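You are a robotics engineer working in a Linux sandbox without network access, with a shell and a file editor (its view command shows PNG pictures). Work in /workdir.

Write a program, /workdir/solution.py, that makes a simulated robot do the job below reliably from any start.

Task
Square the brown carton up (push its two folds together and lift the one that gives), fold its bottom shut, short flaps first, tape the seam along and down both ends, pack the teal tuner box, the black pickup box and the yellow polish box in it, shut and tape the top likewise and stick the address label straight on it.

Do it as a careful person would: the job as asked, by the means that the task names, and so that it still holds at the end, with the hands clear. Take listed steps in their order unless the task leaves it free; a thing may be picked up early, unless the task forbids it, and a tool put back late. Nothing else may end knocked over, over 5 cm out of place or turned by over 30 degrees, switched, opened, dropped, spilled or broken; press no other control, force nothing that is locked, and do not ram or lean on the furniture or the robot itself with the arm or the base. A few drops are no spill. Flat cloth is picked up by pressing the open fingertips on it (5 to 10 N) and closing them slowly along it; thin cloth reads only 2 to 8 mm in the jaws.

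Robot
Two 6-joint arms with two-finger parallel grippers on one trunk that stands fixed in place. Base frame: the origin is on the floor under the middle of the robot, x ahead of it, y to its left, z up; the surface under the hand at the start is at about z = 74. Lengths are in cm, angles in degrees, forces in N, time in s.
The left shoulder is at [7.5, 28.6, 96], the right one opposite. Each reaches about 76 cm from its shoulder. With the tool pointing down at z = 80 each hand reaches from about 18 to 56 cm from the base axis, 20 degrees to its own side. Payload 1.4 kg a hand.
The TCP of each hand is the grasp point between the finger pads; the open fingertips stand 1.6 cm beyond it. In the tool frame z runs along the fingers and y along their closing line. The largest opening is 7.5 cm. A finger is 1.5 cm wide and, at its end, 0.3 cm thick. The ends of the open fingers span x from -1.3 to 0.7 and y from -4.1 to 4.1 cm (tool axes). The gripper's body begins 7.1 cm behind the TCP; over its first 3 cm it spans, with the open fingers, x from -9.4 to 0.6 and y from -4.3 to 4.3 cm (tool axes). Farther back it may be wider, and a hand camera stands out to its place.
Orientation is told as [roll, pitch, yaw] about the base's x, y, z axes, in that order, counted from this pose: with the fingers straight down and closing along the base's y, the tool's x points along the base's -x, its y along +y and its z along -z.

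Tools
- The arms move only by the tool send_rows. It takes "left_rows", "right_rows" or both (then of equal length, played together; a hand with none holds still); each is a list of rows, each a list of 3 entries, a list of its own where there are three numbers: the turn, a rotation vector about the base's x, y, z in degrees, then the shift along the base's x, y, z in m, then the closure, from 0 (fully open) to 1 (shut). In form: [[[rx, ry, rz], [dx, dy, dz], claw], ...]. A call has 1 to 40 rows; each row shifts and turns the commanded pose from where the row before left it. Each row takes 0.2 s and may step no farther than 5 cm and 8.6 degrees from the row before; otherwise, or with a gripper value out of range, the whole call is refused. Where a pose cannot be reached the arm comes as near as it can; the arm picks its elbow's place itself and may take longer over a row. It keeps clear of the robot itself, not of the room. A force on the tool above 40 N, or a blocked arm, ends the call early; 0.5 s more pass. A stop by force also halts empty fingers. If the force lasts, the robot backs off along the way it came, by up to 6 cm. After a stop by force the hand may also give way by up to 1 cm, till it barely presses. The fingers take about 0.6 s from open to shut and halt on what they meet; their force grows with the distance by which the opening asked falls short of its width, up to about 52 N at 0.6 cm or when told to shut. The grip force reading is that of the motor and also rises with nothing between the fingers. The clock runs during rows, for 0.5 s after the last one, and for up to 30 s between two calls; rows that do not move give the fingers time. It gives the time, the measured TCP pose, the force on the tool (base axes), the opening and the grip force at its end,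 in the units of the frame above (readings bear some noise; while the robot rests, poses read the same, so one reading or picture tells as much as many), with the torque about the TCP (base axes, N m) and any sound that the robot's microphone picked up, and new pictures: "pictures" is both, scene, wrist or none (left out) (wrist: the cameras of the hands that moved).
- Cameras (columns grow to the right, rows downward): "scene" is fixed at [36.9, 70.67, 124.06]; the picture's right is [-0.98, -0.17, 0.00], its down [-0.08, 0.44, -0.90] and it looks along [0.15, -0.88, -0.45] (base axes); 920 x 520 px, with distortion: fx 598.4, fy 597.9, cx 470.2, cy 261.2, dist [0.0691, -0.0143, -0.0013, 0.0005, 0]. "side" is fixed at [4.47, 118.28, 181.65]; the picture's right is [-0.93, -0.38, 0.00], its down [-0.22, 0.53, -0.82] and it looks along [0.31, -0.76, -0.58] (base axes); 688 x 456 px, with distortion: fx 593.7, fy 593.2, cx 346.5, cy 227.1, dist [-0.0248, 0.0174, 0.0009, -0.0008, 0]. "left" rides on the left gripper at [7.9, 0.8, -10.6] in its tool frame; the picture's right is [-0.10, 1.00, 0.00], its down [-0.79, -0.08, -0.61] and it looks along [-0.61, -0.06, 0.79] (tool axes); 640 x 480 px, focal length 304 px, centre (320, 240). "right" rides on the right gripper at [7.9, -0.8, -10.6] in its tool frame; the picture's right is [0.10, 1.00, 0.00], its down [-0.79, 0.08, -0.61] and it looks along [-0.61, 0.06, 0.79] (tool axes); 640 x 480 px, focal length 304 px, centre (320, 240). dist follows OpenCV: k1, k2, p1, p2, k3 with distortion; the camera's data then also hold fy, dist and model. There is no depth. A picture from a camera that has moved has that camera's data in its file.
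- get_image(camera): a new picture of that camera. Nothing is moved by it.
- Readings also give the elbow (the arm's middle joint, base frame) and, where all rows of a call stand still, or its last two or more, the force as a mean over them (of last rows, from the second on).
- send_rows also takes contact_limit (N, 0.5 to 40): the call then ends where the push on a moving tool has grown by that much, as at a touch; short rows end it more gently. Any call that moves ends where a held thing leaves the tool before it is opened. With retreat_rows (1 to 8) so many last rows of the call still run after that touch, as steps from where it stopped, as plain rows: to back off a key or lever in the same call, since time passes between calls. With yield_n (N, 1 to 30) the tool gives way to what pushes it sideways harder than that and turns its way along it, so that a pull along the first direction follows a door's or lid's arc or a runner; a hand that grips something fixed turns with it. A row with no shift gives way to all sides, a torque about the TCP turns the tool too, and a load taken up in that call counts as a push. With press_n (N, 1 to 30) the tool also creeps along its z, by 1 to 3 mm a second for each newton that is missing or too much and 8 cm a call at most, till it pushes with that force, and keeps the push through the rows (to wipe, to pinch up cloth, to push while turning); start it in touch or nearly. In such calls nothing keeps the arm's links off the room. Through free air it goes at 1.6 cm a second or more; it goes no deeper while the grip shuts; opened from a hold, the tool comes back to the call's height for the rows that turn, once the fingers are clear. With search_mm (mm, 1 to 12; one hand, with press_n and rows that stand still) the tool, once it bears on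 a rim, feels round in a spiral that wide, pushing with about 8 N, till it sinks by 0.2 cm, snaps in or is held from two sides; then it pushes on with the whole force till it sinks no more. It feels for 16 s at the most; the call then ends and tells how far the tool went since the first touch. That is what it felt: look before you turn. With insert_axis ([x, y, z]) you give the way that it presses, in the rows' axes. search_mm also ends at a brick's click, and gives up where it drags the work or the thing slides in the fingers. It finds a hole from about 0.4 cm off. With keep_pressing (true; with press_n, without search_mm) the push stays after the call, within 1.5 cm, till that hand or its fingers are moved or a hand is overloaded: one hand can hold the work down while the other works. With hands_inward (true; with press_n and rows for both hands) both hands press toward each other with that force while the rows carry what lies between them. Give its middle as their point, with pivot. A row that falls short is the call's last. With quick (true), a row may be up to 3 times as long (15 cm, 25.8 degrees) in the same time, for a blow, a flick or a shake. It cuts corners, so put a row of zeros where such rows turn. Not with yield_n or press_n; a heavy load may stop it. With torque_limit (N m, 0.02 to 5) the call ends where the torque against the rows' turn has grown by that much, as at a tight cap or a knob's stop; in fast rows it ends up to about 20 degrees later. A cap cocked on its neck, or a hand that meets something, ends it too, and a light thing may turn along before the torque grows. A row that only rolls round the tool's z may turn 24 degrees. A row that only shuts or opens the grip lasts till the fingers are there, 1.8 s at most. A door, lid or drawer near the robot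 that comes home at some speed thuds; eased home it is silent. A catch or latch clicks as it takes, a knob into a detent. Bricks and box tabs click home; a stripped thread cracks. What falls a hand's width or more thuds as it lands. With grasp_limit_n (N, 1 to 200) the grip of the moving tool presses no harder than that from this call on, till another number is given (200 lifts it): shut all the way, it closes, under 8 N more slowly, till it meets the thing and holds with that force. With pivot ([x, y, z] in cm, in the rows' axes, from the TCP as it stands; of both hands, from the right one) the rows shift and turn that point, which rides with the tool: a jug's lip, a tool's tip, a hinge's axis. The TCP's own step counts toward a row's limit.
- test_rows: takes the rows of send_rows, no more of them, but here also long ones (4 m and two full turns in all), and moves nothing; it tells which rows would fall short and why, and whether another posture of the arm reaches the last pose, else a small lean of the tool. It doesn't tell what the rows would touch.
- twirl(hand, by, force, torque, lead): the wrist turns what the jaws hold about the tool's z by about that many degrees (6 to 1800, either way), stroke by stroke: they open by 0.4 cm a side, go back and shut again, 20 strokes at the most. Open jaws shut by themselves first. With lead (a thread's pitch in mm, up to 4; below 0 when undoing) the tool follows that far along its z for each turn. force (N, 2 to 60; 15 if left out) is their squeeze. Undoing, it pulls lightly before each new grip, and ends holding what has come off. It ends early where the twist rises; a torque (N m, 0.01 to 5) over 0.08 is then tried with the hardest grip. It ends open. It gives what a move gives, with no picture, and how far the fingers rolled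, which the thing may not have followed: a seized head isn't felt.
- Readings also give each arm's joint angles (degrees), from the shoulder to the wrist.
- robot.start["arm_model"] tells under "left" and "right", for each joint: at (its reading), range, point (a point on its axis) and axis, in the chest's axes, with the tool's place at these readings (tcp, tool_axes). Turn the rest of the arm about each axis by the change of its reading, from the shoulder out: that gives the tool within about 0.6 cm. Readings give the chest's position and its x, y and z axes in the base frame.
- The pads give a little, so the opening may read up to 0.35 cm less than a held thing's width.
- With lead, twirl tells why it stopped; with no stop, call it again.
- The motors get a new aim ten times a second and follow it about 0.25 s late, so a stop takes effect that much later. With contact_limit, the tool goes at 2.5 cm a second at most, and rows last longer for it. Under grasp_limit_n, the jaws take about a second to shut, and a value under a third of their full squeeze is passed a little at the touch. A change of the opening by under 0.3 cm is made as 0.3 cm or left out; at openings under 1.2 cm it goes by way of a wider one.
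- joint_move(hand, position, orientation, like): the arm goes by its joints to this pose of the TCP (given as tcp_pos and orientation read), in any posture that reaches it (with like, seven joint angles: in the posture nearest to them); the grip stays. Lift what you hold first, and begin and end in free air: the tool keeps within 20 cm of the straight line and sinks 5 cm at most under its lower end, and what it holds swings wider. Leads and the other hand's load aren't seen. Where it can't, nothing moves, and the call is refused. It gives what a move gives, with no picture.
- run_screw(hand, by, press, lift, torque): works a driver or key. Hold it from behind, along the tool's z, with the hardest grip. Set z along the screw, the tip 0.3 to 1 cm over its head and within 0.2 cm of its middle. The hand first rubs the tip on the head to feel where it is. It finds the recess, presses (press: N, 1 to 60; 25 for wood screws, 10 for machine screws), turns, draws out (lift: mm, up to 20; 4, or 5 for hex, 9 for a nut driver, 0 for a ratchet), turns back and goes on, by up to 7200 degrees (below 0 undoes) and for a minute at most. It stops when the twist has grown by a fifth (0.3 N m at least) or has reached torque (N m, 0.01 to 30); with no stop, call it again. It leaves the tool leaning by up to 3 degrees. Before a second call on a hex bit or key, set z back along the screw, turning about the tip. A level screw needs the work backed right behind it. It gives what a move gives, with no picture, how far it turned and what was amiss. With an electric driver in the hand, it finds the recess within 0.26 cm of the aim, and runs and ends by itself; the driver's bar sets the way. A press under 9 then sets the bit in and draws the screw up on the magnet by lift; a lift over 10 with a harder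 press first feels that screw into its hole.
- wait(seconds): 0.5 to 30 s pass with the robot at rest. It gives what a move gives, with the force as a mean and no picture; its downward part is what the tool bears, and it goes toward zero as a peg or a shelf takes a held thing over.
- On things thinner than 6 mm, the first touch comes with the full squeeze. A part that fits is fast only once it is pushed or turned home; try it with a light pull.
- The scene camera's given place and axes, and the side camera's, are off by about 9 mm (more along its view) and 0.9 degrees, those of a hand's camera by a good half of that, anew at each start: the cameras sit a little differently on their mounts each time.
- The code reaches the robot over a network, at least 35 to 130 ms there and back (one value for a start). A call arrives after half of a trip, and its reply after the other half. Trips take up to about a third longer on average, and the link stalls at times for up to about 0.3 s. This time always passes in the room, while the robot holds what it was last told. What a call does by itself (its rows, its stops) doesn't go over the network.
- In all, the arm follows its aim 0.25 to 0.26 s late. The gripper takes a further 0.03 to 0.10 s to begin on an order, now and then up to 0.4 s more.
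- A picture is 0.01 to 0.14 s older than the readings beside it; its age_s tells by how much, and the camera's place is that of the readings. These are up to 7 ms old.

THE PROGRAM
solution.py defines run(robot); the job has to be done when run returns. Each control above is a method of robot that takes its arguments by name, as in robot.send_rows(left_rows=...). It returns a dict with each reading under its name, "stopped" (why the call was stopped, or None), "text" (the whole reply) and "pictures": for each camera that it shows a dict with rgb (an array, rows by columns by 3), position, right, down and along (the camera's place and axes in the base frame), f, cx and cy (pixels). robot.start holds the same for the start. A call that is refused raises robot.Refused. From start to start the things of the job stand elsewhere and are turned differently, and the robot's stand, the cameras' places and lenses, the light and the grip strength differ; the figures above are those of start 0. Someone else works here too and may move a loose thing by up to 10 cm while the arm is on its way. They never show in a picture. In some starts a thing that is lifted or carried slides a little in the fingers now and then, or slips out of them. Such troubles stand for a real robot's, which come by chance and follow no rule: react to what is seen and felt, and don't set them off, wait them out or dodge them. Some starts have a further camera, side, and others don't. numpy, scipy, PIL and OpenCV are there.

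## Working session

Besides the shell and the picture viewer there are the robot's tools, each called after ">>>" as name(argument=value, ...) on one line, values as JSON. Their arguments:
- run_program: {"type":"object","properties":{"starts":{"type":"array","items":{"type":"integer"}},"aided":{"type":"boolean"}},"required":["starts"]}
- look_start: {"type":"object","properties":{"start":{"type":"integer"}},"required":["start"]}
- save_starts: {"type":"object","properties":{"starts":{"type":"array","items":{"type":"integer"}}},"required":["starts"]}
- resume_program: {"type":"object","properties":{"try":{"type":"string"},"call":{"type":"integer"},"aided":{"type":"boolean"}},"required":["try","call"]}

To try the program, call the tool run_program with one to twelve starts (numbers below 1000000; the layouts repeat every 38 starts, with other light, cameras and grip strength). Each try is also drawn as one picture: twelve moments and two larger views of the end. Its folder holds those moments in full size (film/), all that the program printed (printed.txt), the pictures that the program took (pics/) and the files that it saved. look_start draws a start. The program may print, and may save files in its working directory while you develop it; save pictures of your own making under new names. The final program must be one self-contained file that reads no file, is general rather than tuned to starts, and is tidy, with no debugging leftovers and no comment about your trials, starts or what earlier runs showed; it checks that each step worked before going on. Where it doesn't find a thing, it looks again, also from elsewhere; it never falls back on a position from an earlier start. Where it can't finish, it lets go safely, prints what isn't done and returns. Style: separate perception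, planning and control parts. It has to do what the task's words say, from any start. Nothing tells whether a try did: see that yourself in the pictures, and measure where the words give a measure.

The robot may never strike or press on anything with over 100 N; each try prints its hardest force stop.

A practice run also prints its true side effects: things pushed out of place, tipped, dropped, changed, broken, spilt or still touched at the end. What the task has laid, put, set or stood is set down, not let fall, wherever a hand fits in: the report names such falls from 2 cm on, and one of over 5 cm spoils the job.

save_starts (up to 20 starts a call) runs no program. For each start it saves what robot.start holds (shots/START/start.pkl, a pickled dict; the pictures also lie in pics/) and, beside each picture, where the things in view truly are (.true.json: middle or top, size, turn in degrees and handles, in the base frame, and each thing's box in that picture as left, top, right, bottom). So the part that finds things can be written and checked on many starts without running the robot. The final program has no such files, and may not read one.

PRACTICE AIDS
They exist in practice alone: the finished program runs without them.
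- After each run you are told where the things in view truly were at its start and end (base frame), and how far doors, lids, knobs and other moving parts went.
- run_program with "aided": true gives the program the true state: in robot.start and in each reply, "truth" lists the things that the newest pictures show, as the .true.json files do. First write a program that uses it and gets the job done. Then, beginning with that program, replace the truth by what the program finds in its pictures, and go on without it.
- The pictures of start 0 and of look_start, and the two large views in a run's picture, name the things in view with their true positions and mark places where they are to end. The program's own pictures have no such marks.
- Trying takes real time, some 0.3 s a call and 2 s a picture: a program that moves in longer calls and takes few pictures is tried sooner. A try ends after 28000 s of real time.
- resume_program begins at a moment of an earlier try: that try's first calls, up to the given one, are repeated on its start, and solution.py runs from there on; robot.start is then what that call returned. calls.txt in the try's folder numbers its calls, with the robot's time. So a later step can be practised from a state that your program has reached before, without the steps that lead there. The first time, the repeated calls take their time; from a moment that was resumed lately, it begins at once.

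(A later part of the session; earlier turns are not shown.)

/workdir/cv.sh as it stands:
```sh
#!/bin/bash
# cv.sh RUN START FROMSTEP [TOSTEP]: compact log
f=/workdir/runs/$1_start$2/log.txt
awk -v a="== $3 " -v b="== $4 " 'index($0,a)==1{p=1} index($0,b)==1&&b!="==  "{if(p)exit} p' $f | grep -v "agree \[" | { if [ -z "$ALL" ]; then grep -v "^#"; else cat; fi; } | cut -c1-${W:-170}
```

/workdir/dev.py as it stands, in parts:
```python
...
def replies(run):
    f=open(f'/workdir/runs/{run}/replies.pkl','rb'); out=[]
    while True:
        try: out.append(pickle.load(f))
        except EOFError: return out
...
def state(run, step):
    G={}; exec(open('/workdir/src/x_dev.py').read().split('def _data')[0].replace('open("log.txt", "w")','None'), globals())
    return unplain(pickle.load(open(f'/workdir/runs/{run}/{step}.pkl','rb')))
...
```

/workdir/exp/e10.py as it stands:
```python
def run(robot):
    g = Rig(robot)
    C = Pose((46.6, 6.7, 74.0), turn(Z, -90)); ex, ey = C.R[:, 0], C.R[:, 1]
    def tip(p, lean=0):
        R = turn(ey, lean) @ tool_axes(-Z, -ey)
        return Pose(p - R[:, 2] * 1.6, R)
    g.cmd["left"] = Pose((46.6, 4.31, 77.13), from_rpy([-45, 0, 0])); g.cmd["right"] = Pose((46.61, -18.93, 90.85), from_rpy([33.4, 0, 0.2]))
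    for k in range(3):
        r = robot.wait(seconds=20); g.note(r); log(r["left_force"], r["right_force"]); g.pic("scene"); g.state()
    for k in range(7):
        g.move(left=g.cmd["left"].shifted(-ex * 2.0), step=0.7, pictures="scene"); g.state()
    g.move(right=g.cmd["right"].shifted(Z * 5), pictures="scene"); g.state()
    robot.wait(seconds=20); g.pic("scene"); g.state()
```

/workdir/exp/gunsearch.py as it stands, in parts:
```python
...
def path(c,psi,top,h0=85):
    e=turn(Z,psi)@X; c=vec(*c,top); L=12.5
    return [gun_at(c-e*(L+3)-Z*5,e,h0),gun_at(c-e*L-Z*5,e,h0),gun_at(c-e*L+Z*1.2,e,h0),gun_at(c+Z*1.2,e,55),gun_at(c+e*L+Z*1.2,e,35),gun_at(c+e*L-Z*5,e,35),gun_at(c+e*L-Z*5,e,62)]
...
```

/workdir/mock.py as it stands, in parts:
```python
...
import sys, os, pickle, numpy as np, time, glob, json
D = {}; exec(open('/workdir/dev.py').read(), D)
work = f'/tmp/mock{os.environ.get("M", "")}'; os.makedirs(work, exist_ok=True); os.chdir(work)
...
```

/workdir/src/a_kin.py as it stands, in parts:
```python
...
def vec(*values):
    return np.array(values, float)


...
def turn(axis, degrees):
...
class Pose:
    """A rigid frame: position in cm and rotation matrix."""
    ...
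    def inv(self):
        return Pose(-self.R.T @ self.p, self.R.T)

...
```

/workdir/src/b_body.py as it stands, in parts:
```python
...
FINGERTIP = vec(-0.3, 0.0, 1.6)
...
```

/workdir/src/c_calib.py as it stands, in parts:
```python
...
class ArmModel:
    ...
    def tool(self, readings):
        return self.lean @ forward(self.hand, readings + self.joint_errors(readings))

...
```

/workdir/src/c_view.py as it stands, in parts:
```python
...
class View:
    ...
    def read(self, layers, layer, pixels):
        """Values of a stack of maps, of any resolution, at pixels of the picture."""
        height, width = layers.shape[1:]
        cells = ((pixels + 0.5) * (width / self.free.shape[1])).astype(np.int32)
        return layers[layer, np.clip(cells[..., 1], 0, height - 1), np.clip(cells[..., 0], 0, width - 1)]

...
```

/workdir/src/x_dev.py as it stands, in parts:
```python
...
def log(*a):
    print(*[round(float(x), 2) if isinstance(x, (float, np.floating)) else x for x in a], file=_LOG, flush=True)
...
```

```bash
cd /workdir && ALL=1 ./cv.sh 095 58 square_up | head -34; for s in 61 63; do echo "=== $s"; ./cv.sh 095 $s square_up stand_up | head -30; done; cat dev.py; cat src/x_dev.py; cat exp/e41.py exp/all.py exp/e46.py
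```

```text
== square_up from call 52 cpu 23 MB 273
#53 t99 l [48.5 23.3 82.5] F4 g0.0 w 2.0 
#54 t102 r [ 42.3 -12.2  83.5] F1 g7.5 w 2.0 
   note brown carton [46.4 11.3] -95 err [-0. -0.] 0.3
   note brown carton [46.4 11.3] -95 err [-0.   0.1] -0.2
#57 t104 l [48.5 22.9 74.8] F4 g0.0 r [ 42.3 -12.2  76.6] F2 g7.5 w 2.0 
#58 t105 l [48.7 23.  74.7] F5 g0.0 r [ 42.3 -12.3  76.3] F3 g7.5 w 2.0 
#59 t106 l [48.3 23.  74.6] F5 g0.0 r [ 42.4 -12.4  76.4] F1 g7.5 w 2.0 
#60 t107 l [48.3 23.  74.6] F2 g0.0 w 2.0 
#61 t110 l [48.3 22.8 74.2] F10 g0.0 r [ 42.5 -11.   76.8] F8 g7.5 w 2.0 
#62 t116 l [48.3 22.8 74.2] F10 g0.0 r [42.3 -5.3 86. ] F2 g7.5 w 2.0 
   spread 33.53
   TRUE [45.7  3.8 74.6] 83.7 up 90 wall 2.0 B [0, 0, 0, 0] T [0, 0, 0, 0]
   spread 33.53
   TRUE [45.7  3.8 74.6] 83.7 up 90 wall 2.0 B [0, 0, 0, 0] T [0, 0, 0, 0]
#65 t117 l [48.4 22.9 74.4] F1 g0.0 w 2.0 
#66 t119 r [42.7 -5.2 85.6] F3 g7.5 w 2.0 
#67 t120 l [48.2 22.8 80.5] F2 g0.0 r [42.7 -5.4 91.4] F3 g7.5 w 2.0 
#68 t125 l [48.4 23.2 82.3] F3 g0.0 w 2.0 
#69 t127 r [ 42.2 -12.3  83.7] F3 g7.5 w 2.0 
   note brown carton [46.7 11.7] -95 err [ 0.1 -0.1] 0.7
   note brown carton [46.4 11.3] -95 err [-0.1 -0.4] 0.8
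#72 t129 l [48.5 22.9 74.8] F1 g0.0 r [ 42.4 -12.2  76.7] F3 g7.5 w 2.0 
#73 t130 l [48.5 23.  74.7] F2 g0.0 r [ 42.4 -12.4  76.6] F2 g7.5 w 2.0 
#74 t131 l [48.4 23.  74.6] F1 g0.0 w 2.0 
#75 t132 l [48.5 23.  74.6] F3 g0.0 w 2.0 
#76 t135 l [48.5 22.9 74.2] F11 g0.0 r [42.4 -9.2 77.9] F3 g7.5 w 2.0 
#77 t141 l [48.5 22.9 74.2] F12 g0.0 r [42.2 -5.1 86.1] F2 g7.5 w 2.0 
   spread 33.5
   TRUE [45.7  3.7 74.6] 83.7 up 90 wall 2.0 B [0, 0, 0, 0] T [0, 0, 0, 0]
   spread 33.5
   TRUE [45.7  3.7 74.6] 83.7 up 90 wall 2.0 B [0, 0, 0, 0] T [0, 0, 0, 0]
#80 t142 l [48.6 23.  74.5] F4 g0.0 w 2.0 
#81 t144 r [42.4 -5.  85.8] F4 g7.5 w 2.0 
=== 61
== square_up from call 52 cpu 24 MB 295
   note brown carton [48.8 13.1] -107 err [-0.1 -0.1] 0.5
   note brown carton [48.7 13.3] -107 err [-0.1  0. ] 0.5
   spread 36.57
   TRUE [46.9  8.1 78.8] 73.2 up 90 wall 33.6 B [0, 0, 0, 0] T [0, 0, 0, 0]
   SEEN [42.9 -2.  82.3] 69.1 shear 5 [3 0 0 0] agree 0.2 views 2 cpu 2.15
   TRUE [43.  -2.  82.3] 68.3 up 90 wall 84.9 B [0, 0, 0, 0] T [0, 0, 1, 0]
=== 63
== square_up from call 52 cpu 23 MB 306
   note brown carton [41.2 10.8] -90 err [-0.4 -0.1] 0.3
   note brown carton [41.3 10.9] -89 err [-0.3 -0. ] 0.5
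   spread 36.54
   TRUE [40.8  4.8 78.6] 91.1 up 90 wall 32.2 B [0, 0, 0, 0] T [0, 0, 0, 0]
   SEEN [40.7 -1.  82.3] 90.2 shear 8 [ 0  0  6 15] agree 0.19 views 2 cpu 2.31
   TRUE [40.7 -0.8 82.3] 89.4 up 90 wall 83.3 B [0, 0, 1, 0] T [1, 0, 1, 0]
# offline helpers
import json, pickle, glob, os, sys
for _f in ('a_kin','b_body','c_calib','c_view','d_things','e_fit','e_things','f_plan','f2_asquare','f2_flaps','f2_gun','f2_clamp','f2_boxes','g_ctl','g_eyes'): exec(open(f'/workdir/src/{_f}.py').read())
np.set_printoptions(precision=2, suppress=True, linewidth=200)
def load(path):
    d=json.load(open(path[:-4]+'.json')); d['rgb']=cv2.imread(path)[:,:,::-1].copy(); return d
def campose(d):
    M=np.array([d['right'],d['down'],d['along']],float).T
    return Pose(d['position'],Rotation.from_matrix(M).as_matrix())
def proj(d,pts,P=None):
    P=P or campose(d); c=P.inv()(np.asarray(pts,float))
    return np.stack([d['f']*c[...,0]/c[...,2]+d['cx'],d['f']*c[...,1]/c[...,2]+d['cy']],-1)
def truth(i):
    th={}
    for f in glob.glob(f'/workdir/shots/{i}/pics/*.true.json'):
        for t in json.load(open(f))['things']: th[t['name']]=t
    return th
def draw(im,uv,col=(255,0,0),closed=True):
    cv2.polylines(im,[np.round(np.asarray(uv)*16).astype(np.int32)],closed,col,1,cv2.LINE_AA,4)
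def save(im,name='/workdir/pics/m.png'): cv2.imwrite(name,im[:,:,::-1])
def grid(ims,cols,w=None):
    if w: ims=[cv2.resize(i,(w,int(i.shape[0]*w/i.shape[1])),interpolation=cv2.INTER_AREA) for i in ims]
    h=max(i.shape[0] for i in ims); ww=max(i.shape[1] for i in ims); rows=(len(ims)+cols-1)//cols
    M=np.zeros((rows*h,cols*ww,3),np.uint8)
    for k,i in enumerate(ims): M[(k//cols)*h:(k//cols)*h+i.shape[0],(k%cols)*ww:(k%cols)*ww+i.shape[1]]=i
    return M
CAL35 = {"left": [1.13, 0.67, -0.4, -1.34, -0.39, 0.25, -0.31, -0.08, -0.2, 0.37, 0.11, 0.01, -0.06, -0.95], "right": [-0.48, 0.64, 0.02, 1.0, 1.12, -4.56, 0.05, 0.21, 0.12, 0.08, 0.16, -0.14, -0.4, -1.23]}
def replies(run):
    f=open(f'/workdir/runs/{run}/replies.pkl','rb'); out=[]
    while True:
        try: out.append(pickle.load(f))
        except EOFError: return out
def projd(d,pts):
    c=campose(d).inv()(np.asarray(pts,float))
    return cv2.projectPoints(c,np.zeros(3),np.zeros(3),np.array([[d['f'],0,d['cx']],[0,d.get('fy',d['f']),d['cy']],[0,0,1]]),np.array(d.get('dist',[0]*5),float))[0][:,0]
def why(room, hand, aim, other=None, load=None, touched=(), ignore=(), lim=2):
    if joint_margin(hand, aim.pose) < -50: return 'far'
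    p = aim.posture(hand, load); pts, rad = p.outline[:, :3], p.outline[:, 3]
    g = {f'{n}'[:6]+str(k): (b.distances(pts) - rad) for n, bs in list(room.blocks.items()) + [('t',touched)] if n not in ignore for k, b in enumerate(bs)}
    g = {n: (round(float(d.min()), 1), int(d.argmin())) for n, d in g.items() if d.min() < lim}
    if joint_margin(hand, aim.pose)<5*lim: g['q']=p.q.round().astype(int).tolist()
    if ball_gap(p.front, p.upper_arm) - 1.5<lim: g['own']=round(ball_gap(p.front, p.upper_arm) - 1.5, 1)
    if other and ball_gap(p.bulk, other.bulk)<lim: g['other']=round(ball_gap(p.bulk, other.bulk), 1)
    return g
def true_carton(T):
    c = T["brown carton"]; w = [t for n, t in T.items() if n.endswith("wall")]
    w = T.get("brown carton left wall") or w[0]
    ey = -unit(w["axis"]); ang = 180 - w["now"] if "back" in w["name"] else w["now"]
    ex = turn(Z, c["yaw"]) @ X; ex = unit(ex - ey * (ex @ ey)); ez = np.cross(ex, ey); a = math.radians(ang)
    return Pose(np.array(c["centre"]) + ez * (0.17 + 8 * math.sin(a)) + ex * 8 * math.cos(a), np.column_stack([ex, -ez, ey]))
def tool_of(r, h): return ArmModel(h, CAL35[h]).tool(np.delete(np.array(r[h + "_joint angles"], float), 2))
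STARTS69=(1,3,8,12,14,21,23,28,29,33,34,37)
def survey(run):
    data,T=pickle.load(open(f'/workdir/runs/{run}/survey.pkl','rb')); fs=sorted(glob.glob(f'/workdir/runs/{run}/pics/*.png'))
    fs=[f for f in fs if not os.path.basename(f).startswith('000') and f.endswith(('left.png','right.png'))][:len(data)]
    return [View(h,dict(rgb=cv2.imread(f)[:,:,::-1],f=ff,cx=c[0]+.5,cy=c[1]+.5),q,7.5,ArmModel(h),(),31) for (h,q,ff,c),f in zip(data,fs)],T

def calibrated(s,run='069'):
    V,T=survey(f'{run}_start{s}'); e,poses,pts=pickle.load(open(f'/workdir/runs/{run}_start{s}/cal.pkl','rb'))
    for v,(p,R) in zip(V,poses): v.pose=Pose(p,R); v.mask(ArmModel(v.hand,e[v.hand]))
    return V,T,{h:ArmModel(h,e[h]) for h in e},pts

def overlay(v,shape,pose,zoom=None,size=400,screens=()):
    r,sp=shape.shown(v,pose,screens); P=v.project(pose(shape.rims[r])); ok=v.sees(pose(shape.rims[r]))
    Q=P[ok] if ok.sum()>3 else P; c=np.clip((Q.min(0)+Q.max(0))/2,0,(640,480)); half=min(320,(Q.max(0)-Q.min(0)).max()/2+12); k=size/2/half
    im=np.where(v.free[...,None]>0,v.rgb,v.rgb//2+np.uint8([0,0,90]))
    im=cv2.warpAffine(im,np.array([[k,0,size/2-k*c[0]],[0,k,size/2-k*c[1]]]),(size,size),flags=cv2.INTER_CUBIC)
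    for p in (P-c)*k+size/2: cv2.circle(im,tuple(np.rint(np.clip(p,-999,9999)*4).astype(int).tolist()),4,(0,255,0),-1,cv2.LINE_AA,2)
    return im

def ortho(V,P,xr,yr,res=0.1,stat=np.nanmedian):
    xs,ys=np.meshgrid(np.arange(*xr,res),np.arange(yr[1],yr[0],-res)); G=P(np.stack([xs,ys,xs*0],-1)); st=[]
    for v in V:
        uv=v.project(G).astype(np.float32); ok=cv2.remap(v.free,uv[...,0],uv[...,1],0)>0; im=cv2.remap(v.rgb,uv[...,0],uv[...,1],1).astype(np.float32); im[~ok]=np.nan; st.append(im)
    import warnings; warnings.simplefilter('ignore')
    return np.nan_to_num(stat(st,0)).astype(np.uint8)
def gridl(im,xr,yr,res,step=2):
    for x in range(int(np.ceil(xr[0]/step))*step,int(xr[1]),step):
        u=int((x-xr[0])/res); im[:6,u]=255; cv2.putText(im,str(x),(u-6,18),0,.35,(255,255,255))
    for y in range(int(np.ceil(yr[0]/step))*step,int(yr[1]),step):
        u=int((yr[1]-y)/res)-1; im[u,:6]=255; cv2.putText(im,str(y),(8,u+3),0,.35,(255,255,255))
    return im
def layout(i):
    """true poses of a layout; table and leaflet from a survey where there is one"""
    T=truth(i)
    for run in sorted(glob.glob(f'/workdir/runs/*_start{i}/survey.pkl')): T={**pickle.load(open(run,'rb'))[1],**T}
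    worlds=[pickle.load(open(p,'rb')) for p in sorted(glob.glob(f'/workdir/runs/*_start{i}/world.pkl'))[:1]]
    for F,t in worlds: T={**t,**T}
    f=lambda n,z,dy=0: Pose((*T[n]['centre'][:2],TABLE_Z+z),turn(Z,T[n]['yaw']+dy)) if n in T else None
    W={CARTON:f('brown carton',0),GUN:f('red tape gun',2.9),LABEL:f('address label',7.5,90),**{n:f(n,BOXES[n][2]/2) for n in BOXES}}
    p=f'/workdir/runs/069_start{i}/found.pkl'
    for F in [pickle.load(open(p,'rb'))] if os.path.exists(p) else [w[0] for w in worlds]: W['leaflet']=Pose(*F['leaflet']); W['table']=F['table']
    if 'table' not in W: W['table']=(W[LABEL].p[0]-37.5,W[LABEL].p[1]-14)
    return W

def filled(i):
    W=layout(i); e=W['table']
    if W[CARTON] is None: W[CARTON]=Pose((e[0]+14,e[1]+57,TABLE_Z),turn(Z,-90))
    if W[GUN] is None: W[GUN]=Pose((e[0]+20,e[1]+77,TABLE_Z+2.9),turn(Z,180))
    return W

def room_of(W):
    room=Room()
    for n in THINGS: room.put(n,W[n])
    e=W.get('table',(W[GUN].p[0]-20,W[GUN].p[1]-77)); room.bound(Block(Pose((e[0]+50,e[1]+100,54)),(100,200,40)),W.get('leaflet',Pose((e[0]+41,e[1]+49,74))),W[GUN]); return room
FULL=[i for i in range(38) if all(layout(i)[n] is not None for n in THINGS)]
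def state(run, step):
    G={}; exec(open('/workdir/src/x_dev.py').read().split('def _data')[0].replace('open("log.txt", "w")','None'), globals())
    return unplain(pickle.load(open(f'/workdir/runs/{run}/{step}.pkl','rb')))
def tools(run, step, n):
    M=state(run,step)['arms']['models']; r=[x for x in replies(run) if x[0]==n][0][1]
    return {h:M[h].tool(np.delete(np.array(r[h+'_joint angles'],float),2)) for h in SIDE}, r

def shots(run):
    f=open(f'/workdir/runs/{run}/shots.pkl','rb'); out=[]
    files=[p for p in sorted(glob.glob(f'/workdir/runs/{run}/pics/*.png')) if p.endswith(('left.png','right.png')) and not os.path.basename(p).startswith('000')]
    while True:
        try: out.append(pickle.load(f))
        except EOFError: return list(zip(out[::-1], files[::-1]))[::-1]
def view_of(d, p):
    return View(d['hand'], dict(rgb=cv2.imread(p)[:,:,::-1], f=d['f'], cx=d['centre'][0]+.5, cy=d['centre'][1]+.5), d['readings'], d['gap'], ArmModel(d['hand'], d['errors']), d['balls'])

def true_gun(g, guess, off):
    from scipy.optimize import least_squares
    c=np.array(g['centre'])+off; h=np.array(g['handles'][0])+off
    def res(w):
        R=from_rotvec(w)@guess.R
        return np.r_[(c+R@vec(-8.7,-1.7,0)-h)/0.05, (math.degrees(math.acos(R[2,2]))-g['tilt'])/0.5, wrap(Pose(R=R).yaw-g['yaw'])*math.hypot(R[0,0],R[1,0])/0.5, w/50]
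    s=least_squares(res,np.zeros(3)); return Pose(c,from_rotvec(s.x)@guess.R), s.cost


# ---- development helpers (not part of the final program)
import resource, time, pickle, os, sys, traceback
np.set_printoptions(precision=1, suppress=True, linewidth=200)
_LOG = open("log.txt", "w")
def log(*a):
    print(*[round(float(x), 2) if isinstance(x, (float, np.floating)) else x for x in a], file=_LOG, flush=True)
_KINDS = {c.__name__: c for c in (Pose, Block, Drum, Aim, ArmModel, Carton)}
def plain(o):
    if type(o).__name__ in _KINDS: return {"__k": type(o).__name__, **{k: plain(v) for k, v in vars(o).items()}}
    if isinstance(o, dict): return {k: plain(v) for k, v in o.items()}
    if isinstance(o, (list, tuple)): return type(o)(plain(v) for v in o)
    return o
def unplain(o):
    if isinstance(o, dict) and "__k" in o:
        r = object.__new__(_KINDS[o["__k"]]); vars(r).update({k: unplain(v) for k, v in o.items() if k != "__k"}); return r
    if isinstance(o, dict): return {k: unplain(v) for k, v in o.items()}
    if isinstance(o, (list, tuple)): return type(o)(unplain(v) for v in o)
    return o
def _data(o): return {k: plain(v) for k, v in vars(o).items() if k not in ("robot", "room", "arms", "eyes", "reply", "random", "views", "things") and not isinstance(v, Skill) and not callable(v) or isinstance(v, Pose)}
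def _parts(job): return dict(job=job, arms=job.arms, room=job.room, eyes=job.eyes, **{k: v for k, v in vars(job).items() if isinstance(v, Skill)})
class Spy:
    def __init__(s, robot):
        s.robot, s.start, s.Refused, s.n, s.truth, s.arms, s.wall, s.offset = robot, robot.start, robot.Refused, 0, {}, None, None, np.zeros(3)
        s.take(robot.start); s.dump = open("replies.pkl", "wb"); s.shots = open("shots.pkl", "wb"); s.pics = 0
    def take(s, r):
        for t in r.get("truth", []) or []:
            s.truth[t["name"]] = dict(t, n=s.n)
            if t["name"].endswith("wall"): s.axis = np.array(t["axis"]); s.wall = round(180 - t["now"], 1) if "back" in t["name"] else t["now"]
    def get_image(s, **k):
        r = s.robot.get_image(**k); s.n += 1; s.take(r); return r
    def wait(s, **k):
        s.n += 1; return s.robot.wait(**k)
    def send_rows(s, **k):
        r = s.robot.send_rows(**k); s.n += 1; s.take(r)
        pickle.dump((s.n, {a: b for a, b in r.items() if a != "pictures"}, dict(s.truth)), s.dump); s.dump.flush()
        line = f"#{s.n} t{r['t']:.0f}"
        for h in SIDE:
            if h + "_rows" in k:
                P = s.arms.models[h].tool(np.delete(np.array(r[h + "_joint angles"], float), 2))
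                line += f" {h[0]} {P(FINGERTIP)} F{np.linalg.norm(r[h + '_force']):.0f} g{r[h + '_finger_gap']}"
        extra = [l[:160] for l in r["text"].split("\n") if l and not l.startswith(("t:", "left_", "right_", "chest", "left joints", "right joints", "truth", "stops so far"))]
        log(line, "w", s.wall, r["stopped"] or "", *extra)
        return r
    def carton(s):
        c = s.truth["brown carton"]; ey = -unit(s.axis); ex = turn(Z, c["yaw"]) @ X; ex = unit(ex - ey * (ex @ ey)); ez = np.cross(ex, ey)
        w = math.radians(s.wall)
        return Pose(np.array(c["centre"]) + s.offset + ez * (0.17 + 8 * math.sin(w)) + ex * 8 * math.cos(w), np.column_stack([ex, -ez, ey]))
    def state(s, cam="scene"):
        if cam: s.get_image(camera=cam)
        T = s.truth
        if "brown carton" not in T or s.wall is None: return
        K = s.carton(); now = lambda end: [round(T.get(f"brown carton {w} {end} flap", {}).get("now", -99)) for w in ("left", "right", "front", "back")]
        log("   TRUE", K.p, round(K.yaw % 180, 1), "up", round(math.degrees(math.acos(np.clip(K.R[2, 2], -1, 1)))), "wall", s.wall, "B", now("bottom"), "T", now("top"))
def watch(cls, name, after=None, before=None):
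    f = getattr(cls, name)
    def g(self, *a, **k):
        if before: before(self, *a, **k)
        r = f(self, *a, **k)
        if after: after(self, r, *a, **k)
        return r
    setattr(cls, name, g)
def watch_fn(name, after):
    f = globals()[name]
    def g(*a, **k):
        t = time.process_time(); r = f(*a, **k); after(r, time.process_time() - t, *a, **k); return r
    globals()[name] = g
TRUE_NAMES = {CARTON: ("brown carton", 0, 360), GUN: ("red tape gun", 0, 360), LABEL: ("address label", 90, 360), **{n: (n, 0, 180) for n in BOXES}}
def rig(robot, resume=None):
    spy = Spy(robot); job = Job(spy); spy.arms = job.arms
    if resume:
        state = pickle.load(open("/workdir/runs/" + resume + ".pkl", "rb")); spy.n, spy.offset = state["n"], state["offset"]; spy.truth = {**state["truth"], **spy.truth}
        for k, o in _parts(job).items(): vars(o).update(unplain(state.get(k, {})))
    def shot(arms, v, *a, **k):
        pickle.dump(dict(n=spy.n, hand=v.hand, readings=v.readings, gap=v.gap, balls=v.balls, f=v.f, centre=v.centre, errors=arms.models[v.hand].errors,
                         jpg=cv2.imencode(".png", v.rgb)[1] if spy.n < 0 else None, truth=dict(spy.truth), offset=spy.offset), spy.shots); spy.shots.flush()
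    watch(Arms, "look", shot)
    def noted(eyes, r, name, pose):
        tn, dy, per = TRUE_NAMES[name]; t = spy.truth.get(tn)
        if t: log("   note", name, pose.p[:2], round(pose.yaw), "err", (pose.p - t["centre"] - spy.offset)[:2], round(wrap(pose.yaw - t["yaw"] - dy, per), 1))
    watch(Eyes, "note", noted)
    watch(Eyes, "slip", lambda eyes, r, v: log("   slip", r.p, round(r.gap(Pose())[1], 1), "roller", (TAPING_GRASP @ r @ TAPING_GRASP.inv())(ROLLER) - ROLLER))
    watch(Eyes, "label", lambda eyes, r: log("   label seen", r and (eyes.carton.pose.inv()(r.p), round(wrap(r.yaw - eyes.carton.pose.yaw, 180), 1))))
    def surveyed(eyes, r):
        d = [eyes.places[n].p - spy.truth[t[0]]["centre"] for n, t in TRUE_NAMES.items() if t[0] in spy.truth]
        if d: spy.offset = np.median(d, axis=0) * (1, 1, 0)
        log("   offset", spy.offset, "table", eyes.table.corners()[0, :2], [np.round(m.errors[:6], 1) for m in eyes.arms.models.values()])
    watch(Eyes, "survey", surveyed)
    watch_fn("find_leaflet", lambda r, t, views, table: pickle.dump((dict(leaflet=(r.p, r.R), table=table.corners()[0, :2]), spy.truth), open("world.pkl", "wb")))
    def fitted(r, t, forms, guess, views, *a):
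        K = r[1].pose; log("   SEEN", K.p, round(K.yaw % 180, 1), "shear", r[1].shear, r[2].astype(int).ravel(), "agree", r[3], "views", len(views), "cpu", t); spy.state(None)
    watch_fn("fit_carton", fitted)
    def mishap(job):
        e = sys.exc_info()[1]; log("!  MISHAP", e, [f"{f.name}:{f.lineno}" for f in traceback.extract_tb(e.__traceback__)[1:]]); spy.state()
    watch(Job, "let_go", before=mishap)
    watch(Eyes, "tape", lambda eyes, r, *a: (log("   TAPE", np.max(CONTRASTS, axis=0).round(2).tolist(), "views", len(CONTRASTS)), CONTRASTS.clear()))
    CONTRASTS = []; watch_fn("tape_contrasts", lambda r, t, *a: CONTRASTS.append(r))
    watch(Fit, "agreement", lambda fit, r, pose: spy.n > 45 and len(fit.shape.spots) and log("   agree", np.round(np.array(r) * 100)))
    return spy, job
TRIES = 3
def play(spy, job, steps):
    for step in steps.split():
        pickle.dump(dict({k: _data(o) for k, o in _parts(job).items()}, n=spy.n, offset=spy.offset, truth=spy.truth), open(f"{step}.pkl", "wb"))
        log("==", step, "from call", spy.n, "cpu", round(time.process_time()), "MB", resource.getrusage(0).ru_maxrss // 1024)
        try: job.do(getattr(job, step.rstrip("2")), TRIES)
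        except Trouble as e:
            log("!! TROUBLE", e, [f"{f.name}:{f.lineno}" for f in traceback.extract_tb(e.__traceback__)[1:]]); print("trouble in", step, e); spy.state(); return False
        except Exception:
            log(traceback.format_exc()); raise
    pickle.dump(dict({k: _data(o) for k, o in _parts(job).items()}, n=spy.n, offset=spy.offset, truth=spy.truth), open("end.pkl", "wb"))
    log("== end from call", spy.n, "cpu", round(time.process_time())); print("all done"); return True
ALL = "look_round square_up stand_up fold tape turn_over pack fold2 tape2 label tidy_up"
DETAIL = False
def hooks(spy, job):
    watch(Squaring, "spread", lambda s, r: (log("   spread", r), spy.state()))
    watch_fn("plan_clamp", lambda r, t, *a: log("   clamp", *[np.round(10 * unit(a[3].push) @ a[3].pose.R) for a in r[0].values()], "->", r[1].pose.p[:2], round(r[1].pose.yaw), "cpu", t))
    watch_fn("plan_shift", lambda r, t, room, c, places: log("   shift", r[0], c.pose.p[:2], round(c.pose.yaw), "->", r[2].pose.p[:2], round(r[2].pose.yaw), "tool z", r[1]["about"][0].pose.R[:, 2], "cpu", t))
    watch_fn("plan_standing_up", lambda r, t, room, c, goal: log("   rear", r[0], c.pose.p[:2], round(c.pose.yaw + 180), "->", r[2].pose.p[:2], round(r[2].pose.yaw), "tool z", r[1]["about"][0].pose.R[:, 2], "cpu", t))
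    watch_fn("plan_swing", lambda r, t, *a: log("   swing", r[1](ROLL)[:2], round(r[1].yaw), "cpu", t))
    watch_fn("plan_work_place", lambda r, t, *a: log("   bench", r.p[:2], round(r.yaw), "cpu", t))
    for name in ("span", "far_flap", "near_flap", "hold_down"):
        watch(Folding, name, lambda s, r, *a, name=name: (log("   after", name, *[s.arms.miss(h) for h in SIDE]), spy.state()))
    watch(Taping, "stroke", lambda s, r, aims, **k: (log("   stroke miss", s.eyes.carton.pose.R.T @ s.arms.miss("left"), "R", s.eyes.carton.pose.R.T @ s.arms.miss("right"), "felt", s.eyes.carton.pose.R.T @ s.arms.felt("left")), spy.state() if DETAIL else 0))
    watch(Packing, "put_in", lambda s, r, name, aims: name in spy.truth and log("   in carton", name, s.eyes.carton.pose.inv()(spy.truth[name]["centre"] + spy.offset), spy.truth[name].get("tilt")))
    def label(s, r, *a):
        spy.get_image(camera="scene"); t = spy.truth.get("address label"); K = s.eyes.carton.pose
        if t: log("   label", K.inv()(t["centre"] + spy.offset), wrap(t["yaw"] + 90 - K.yaw, 180), t.get("tilt"))
    for name in ("peel", "lay", "press"): watch(Labelling, name, label)
def run(robot):
    spy, job = rig(robot); hooks(spy, job); play(spy, job, ALL)
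TRIES = 3
def run(robot):
    spy, job = rig(robot, "091_start40/square_up"); hooks(spy, job)
    full, count = Squaring.open_out, [0]
    def open_out(self, stages):
        count[0] += 1
        if count[0] > 2: return full(self, stages)
        n = 2 if count[0] == 1 else 5
        self.arms.move({h: stages[h]["raise"][:n] for h in SIDE}, 0.9); spy.state()
        self.arms.relax("right")
        self.arms.move({"right": [self.arms.aim["right"].away(vec(0, -3, 0)), self.arms.aim["right"].away(vec(0, -9, 2))]}, 1.0)
        self.arms.relax("left"); self.arms.move({"left": self.arms.aim["left"].away(vec(0, 2, 8))}); spy.state()
    Squaring.open_out = open_out
    play(spy, job, "square_up stand_up")
```

```bash
cd /workdir && cat > /tmp/pops.py <<'EOF'
exec(open('/workdir/dev.py').read())
import re
for run in sorted(glob.glob('/workdir/runs/0[89]*_start*')):
    name=os.path.basename(run)
    if name[:3] not in ('089','090','091','095'): continue
    try: S=state(name,'square_up')
    except Exception as e: continue
    M=S['arms']['models']; off=S['offset']
    L=open(run+'/log.txt').read().split('\n')
    R={n:(r,T) for n,r,T in replies(name)}
    last=[]; on=False; k=0; prev=None
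    for l in L:
        if l.startswith('== square_up'): on=True
        if l.startswith('== stand_up'): break
        if not on: continue
        m=re.match(r'#(\d+) ',l)
        if m: last.append(int(m.group(1)))
        if l.startswith('   spread') and last and last[-1]!=prev:
            prev=last[-1]; k+=1
            if k>4: break
            sq=last[-2]; r,T=R[sq]; c=T['brown carton']
            P=M['right'].tool(np.delete(np.array(r['right_joint angles'],float),2))
            Pl=M['left'].tool(np.delete(np.array(r['left_joint angles'],float),2))
            flat=Pose((*(np.array(c['centre'])+off)[:2],74),turn(Z,c['yaw']))
            if flat.R[1,0]>0: flat=flat@Pose(R=turn(Z,180))
            Q=flat.inv()@P
            cs=[Q(vec(x,-3.75,1.6)) for x in (0.7,-0.8)]
            f=flat.R.T@np.array(r['right_force'])
            print(name,k,'spread',l.split()[1],'c',cs[0].round(2),cs[1][2].round(2),'toolz',Q.R[:,2].round(2),'F',f.round(0),'elbow',r['right_joint angles'][3],'Lz',Pl(FINGERTIP)[2].round(1), 'err',np.round(M['right'].errors[:6],1))
EOF
OMP_NUM_THREADS=1 python3 /tmp/pops.py 2>&1 | cut -c1-200; grep -n "RIGHT_FOLD\|CREASE\b\|LEFT_FOLD" src/d_things.py
```

```text
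089_start0 1 spread 36.13 c [26.5  0.2  1. ] 1.29 toolz [-0.3  0.2 -0.9] F [ 6. -4.  0.] elbow 99.0 Lz 74.3 err [ 0.2  0.1  0.4  4.1 -0.6 -3.1]
089_start14 1 spread 36.37 c [26.6  0.2  1.1] 1.96 toolz [-0.3  0.6 -0.8] F [ 7. -0.  1.] elbow 141.6 Lz 74.1 err [ 0.   0.5 -0.   1.1 -0.3  0.7]
089_start21 1 spread 36.33 c [26.5 -0.   1. ] 1.58 toolz [-0.3  0.4 -0.8] F [ 6.  2. -1.] elbow 133.7 Lz 74.2 err [-0.4  0.   0.3  1.3 -2.3 -2.7]
089_start29 1 spread 36.02 c [26.7 -0.1  1. ] 1.88 toolz [-0.3  0.6 -0.8] F [ 4. -2.  0.] elbow 71.6 Lz 74.2 err [-0.   0.3  0.1  5.   0.9 -0.7]
089_start34 1 spread 36.31 c [26.6 -0.1  1. ] 1.58 toolz [-0.3  0.4 -0.9] F [ 8. -2.  1.] elbow 137.9 Lz 74.2 err [-0.5  0.2 -0.1  0.  -1.7 -0.8]
089_start37 1 spread 36.59 c [26.5 -1.9  1.1] 1.93 toolz [-0.3  0.6 -0.8] F [ 6. -1. -1.] elbow 130.4 Lz 74.3 err [ 0.3  0.1 -0.3  4.1  2.8 -0.3]
089_start8 1 spread 36.85 c [26.6  3.3  1.1] 1.47 toolz [-0.3  0.2 -0.9] F [ 5.  1. -2.] elbow 102.3 Lz 74.2 err [-0.1  0.5 -0.3 -3.1  0.5  1.6]
089_start9 1 spread 36.39 c [26.8 -0.3  0.9] 1.24 toolz [-0.3  0.2 -0.9] F [ 5. -2. -1.] elbow 128.4 Lz 74.0 err [ 0.3  0.1  0.1  1.5 -0.6  1.2]
090_start43 1 spread 36.67 c [26.6  2.1  1. ] 1.36 toolz [-0.3  0.2 -0.9] F [ 4.  1. -1.] elbow 124.0 Lz 74.1 err [-0.2  0.1 -0.1  3.3 -0.9  5.1]
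090_start47 1 spread 36.39 c [26.7  0.1  1. ] 1.28 toolz [-0.3  0.2 -0.9] F [6. 0. 1.] elbow 128.9 Lz 74.0 err [ 0.2  0.   0.1  1.5 -0.7  1.7]
090_start50 1 spread 36.27 c [26.6 -0.3  0.9] 1.19 toolz [-0.3  0.2 -0.9] F [ 5. -1.  0.] elbow 98.2 Lz 74.1 err [ 0.  -0.  -0.2  1.2  0.2 -2. ]
090_start56 1 spread 36.34 c [26.6  0.1  1.1] 1.37 toolz [-0.3  0.2 -0.9] F [ 7.  6. -0.] elbow 61.8 Lz 74.0 err [-0.   0.2  0.2 -2.1  1.  -0.6]
090_start59 1 spread 36.45 c [26.8 -1.6  0.9] 1.15 toolz [-0.4  0.2 -0.9] F [ 4. -0. -1.] elbow 124.5 Lz 74.3 err [-0.4  0.1  0.3  1.4 -2.4 -3.7]
090_start66 1 spread 36.44 c [26.6  0.   1. ] 1.33 toolz [-0.3  0.2 -0.9] F [ 7. -3.  1.] elbow 124.9 Lz 74.2 err [-0.1  0.2 -0.2 -1.9  0.  -1. ]
090_start72 1 spread 36.42 c [26.7  0.4  1.1] 1.75 toolz [-0.3  0.4 -0.9] F [ 7.  1. -1.] elbow 136.1 Lz 74.2 err [-0.5  0.1 -0.  -0.  -1.8 -1.5]
090_start75 1 spread 36.6 c [26.5 -2.   1.1] 1.93 toolz [-0.3  0.6 -0.8] F [ 6. -1.  2.] elbow 130.5 Lz 74.3 err [ 0.2  0.  -0.2  4.   2.8 -0.9]
091_start39 1 spread 36.33 c [26.4  0.1  1. ] 1.34 toolz [-0.3  0.2 -0.9] F [ 3. -5.  0.] elbow 70.6 Lz 74.2 err [ 0.6  0.2  0.2 -0.6  1.3  3.2]
091_start40 1 spread 36.5 c [26.5 -0.1  1. ] 1.3 toolz [-0.3  0.2 -0.9] F [ 5. -6.  0.] elbow 51.6 Lz 74.2 err [ 0.  -0.1 -0.  -3.5 -0.1  0.3]
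091_start41 1 spread 36.32 c [26.6 -1.8  1.1] 1.92 toolz [-0.3  0.5 -0.8] F [ 5. -0.  4.] elbow 127.6 Lz 74.3 err [ 0.1 -0.1  0.5 -1.   0.2  3.3]
091_start42 1 spread 36.4 c [26.6 -3.6  1.1] 1.96 toolz [-0.3  0.6 -0.8] F [ 7. -1. -0.] elbow 143.3 Lz 74.2 err [ 0.8 -0.  -0.2  1.6  2.7 -1.5]
091_start44 1 spread 36.37 c [26.6  1.6  1. ] 1.88 toolz [-0.3  0.6 -0.8] F [5. 3. 0.] elbow 112.6 Lz 74.1 err [ 0.1  0.   0.1 -0.3  0.3 -1.1]
091_start45 1 spread 36.3 c [26.5  0.   0.8] 1.14 toolz [-0.3  0.2 -0.9] F [ 7. -0.  1.] elbow 100.9 Lz 74.1 err [-0.2  0.3 -0.1  2.9 -0.8 -2.2]
091_start48 1 spread 36.45 c [26.5 -1.5  1.1] 1.99 toolz [-0.3  0.6 -0.8] F [ 6. -1. -1.] elbow 137.7 Lz 74.2 err [0.2 0.3 0.  1.6 3.6 0.4]
091_start49 1 spread 36.11 c [26.5  0.1  1.1] 1.39 toolz [-0.3  0.2 -0.9] F [8. 4. 1.] elbow 70.1 Lz 74.2 err [ 0.2  0.1  0.1 -0.7 -0.2  2.2]
091_start51 1 spread 37.32 c [26.6 -3.5  1.1] 2.02 toolz [-0.3  0.6 -0.8] F [ 7. -1.  3.] elbow 132.8 Lz 74.5 err [ 0.3  0.   0.4 -0.4  0.9 -0.5]
091_start51 2 spread 33.16 c [24.5 -3.   2. ] 2.85 toolz [-0.4  0.5 -0.7] F [ 1. -2.  1.] elbow 136.3 Lz 74.2 err [ 0.3  0.   0.4 -0.4  0.9 -0.5]
091_start51 3 spread 36.25 c [26.6 -3.4  0.8] 1.69 toolz [-0.3  0.6 -0.8] F [4. 1. 2.] elbow 136.9 Lz 74.2 err [ 0.3  0.   0.4 -0.4  0.9 -0.5]
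091_start53 1 spread 33.46 c [26.5 -1.9  1. ] 1.34 toolz [-0.3  0.2 -0.9] F [ 7. -3.  1.] elbow 102.9 Lz 74.2 err [0.5 0.6 0.3 2.3 0.9 1.2]
091_start53 2 spread 33.51 c [26.6 -1.6  1.3] 1.56 toolz [-0.3  0.2 -0.9] F [ 6. -1. -1.] elbow 102.9 Lz 74.1 err [0.5 0.6 0.3 2.3 0.9 1.2]
091_start53 3 spread 36.26 c [26.6 -1.5  0.8] 1.13 toolz [-0.3  0.2 -0.9] F [ 7. -2.  0.] elbow 103.1 Lz 74.2 err [0.5 0.6 0.3 2.3 0.9 1.2]
095_start54 1 spread 36.38 c [26.6 -0.2  0.9] 1.23 toolz [-0.3  0.2 -0.9] F [5. 4. 0.] elbow 90.6 Lz 74.4 err [ 0.1  0.1  0.1 -3.9  2.1 -0.4]
095_start55 1 spread 33.34 c [26.6  1.3  0.7] 1.56 toolz [-0.4  0.5 -0.8] F [5. 2. 0.] elbow 121.8 Lz 74.1 err [ 0.2 -0.1  0.6 -5.2 -1.9  0.4]
095_start55 2 spread 33.19 c [24.5  2.2  1.7] 2.01 toolz [-0.4  0.2 -0.9] F [-1.  3. -0.] elbow 89.5 Lz 74.1 err [ 0.2 -0.1  0.6 -5.2 -1.9  0.4]
095_start55 3 spread 36.45 c [26.5  2.1  0.6] 0.88 toolz [-0.3  0.2 -0.9] F [ 7. -2.  0.] elbow 89.5 Lz 74.2 err [ 0.2 -0.1  0.6 -5.2 -1.9  0.4]
095_start57 1 spread 32.98 c [26.5 -3.3  0.9] 1.77 toolz [-0.4  0.5 -0.8] F [ 9. -2.  1.] elbow 133.0 Lz 74.3 err [ 0.6 -0.   0.  -3.1  2.2  2.9]
095_start57 2 spread 33.0 c [24.3 -3.1  2.1] 2.94 toolz [-0.4  0.5 -0.7] F [-1.  1. -1.] elbow 133.1 Lz 74.3 err [ 0.6 -0.   0.  -3.1  2.2  2.9]
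095_start57 3 spread 33.17 c [26.6 -3.2  0.9] 1.72 toolz [-0.4  0.5 -0.8] F [ 7. -1. -1.] elbow 133.2 Lz 74.4 err [ 0.6 -0.   0.  -3.1  2.2  2.9]
095_start57 4 spread 33.19 c [26.6 -3.2  1.2] 2.05 toolz [-0.3  0.5 -0.8] F [ 6. -0.  0.] elbow 132.8 Lz 74.4 err [ 0.6 -0.   0.  -3.1  2.2  2.9]
095_start58 1 spread 33.53 c [26.6 -1.8  1.1] 2.02 toolz [-0.4  0.6 -0.8] F [ 7. -2.  1.] elbow 135.0 Lz 74.2 err [-0.4  0.5  0.1 -0.1 -2.7  0.2]
095_start58 2 spread 33.5 c [24.6 -1.4  2. ] 2.87 toolz [-0.4  0.5 -0.7] F [-1.  2. -2.] elbow 134.8 Lz 74.2 err [-0.4  0.5  0.1 -0.1 -2.7  0.2]
095_start58 3 spread 33.39 c [26.7 -1.2  0.8] 1.72 toolz [-0.4  0.5 -0.8] F [ 6.  0. -2.] elbow 135.1 Lz 74.2 err [-0.4  0.5  0.1 -0.1 -2.7  0.2]
095_start58 4 spread 33.22 c [26.6 -1.2  1.1] 2.0 toolz [-0.4  0.5 -0.8] F [ 6.  1. -1.] elbow 135.0 Lz 74.2 err [-0.4  0.5  0.1 -0.1 -2.7  0.2]
095_start60 1 spread 36.36 c [26.6 -0.1  1.1] 2.02 toolz [-0.3  0.6 -0.8] F [ 6. -2. -1.] elbow 125.7 Lz 74.1 err [ 0.6  0.5 -0.1  1.   2.8  2.7]
095_start61 1 spread 36.57 c [26.7 -1.9  1. ] 1.89 toolz [-0.3  0.6 -0.8] F [ 6. -1.  1.] elbow 132.1 Lz 74.3 err [-0.2 -0.1  0.2 -4.2 -1.9 -5.3]
095_start62 1 spread 36.71 c [26.7 -3.   1. ] 1.28 toolz [-0.3  0.2 -0.9] F [ 6. -4.  2.] elbow 113.7 Lz 74.1 err [ 0.2 -0.4  0.2  0.2  0.2  0.4]
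095_start63 1 spread 36.54 c [26.5 -0.2  1.1] 1.45 toolz [-0.3  0.2 -0.9] F [ 7. -1. -1.] elbow 114.4 Lz 74.1 err [ 0.4 -0.2  0.1  5.4 -0.4  2.8]
095_start64 1 spread 33.21 c [26.7 -0.7  1.1] 1.96 toolz [-0.3  0.6 -0.8] F [7. 1. 1.] elbow 119.7 Lz 74.3 err [ 0.2  0.1 -0.1 -1.   1.   2.8]
095_start64 2 spread 33.27 c [24.5 -0.8  1.7] 2.6 toolz [-0.4  0.5 -0.7] F [ 1. -2.  1.] elbow 119.3 Lz 74.2 err [ 0.2  0.1 -0.1 -1.   1.   2.8]
095_start64 3 spread 36.27 c [26.6 -0.7  0.8] 1.66 toolz [-0.3  0.6 -0.8] F [7. 0. 0.] elbow 120.0 Lz 74.4 err [ 0.2  0.1 -0.1 -1.   1.   2.8]
095_start65 1 spread 36.46 c [26.6 -0.1  1.1] 1.95 toolz [-0.3  0.6 -0.8] F [ 7. -1. -1.] elbow 124.6 Lz 74.2 err [-0.1 -0.1  0.1 -0.6 -2.   0.6]
14:LEFT_FOLD, CREASE, RIGHT_FOLD = -11.0, 11.0, 27.0
15:FLAT_CARTON = Block(Pose(((LEFT_FOLD + RIGHT_FOLD) / 2, 0, 0.6)), (RIGHT_FOLD - LEFT_FOLD, 2 * OPEN_HEIGHT, 1.2))
```

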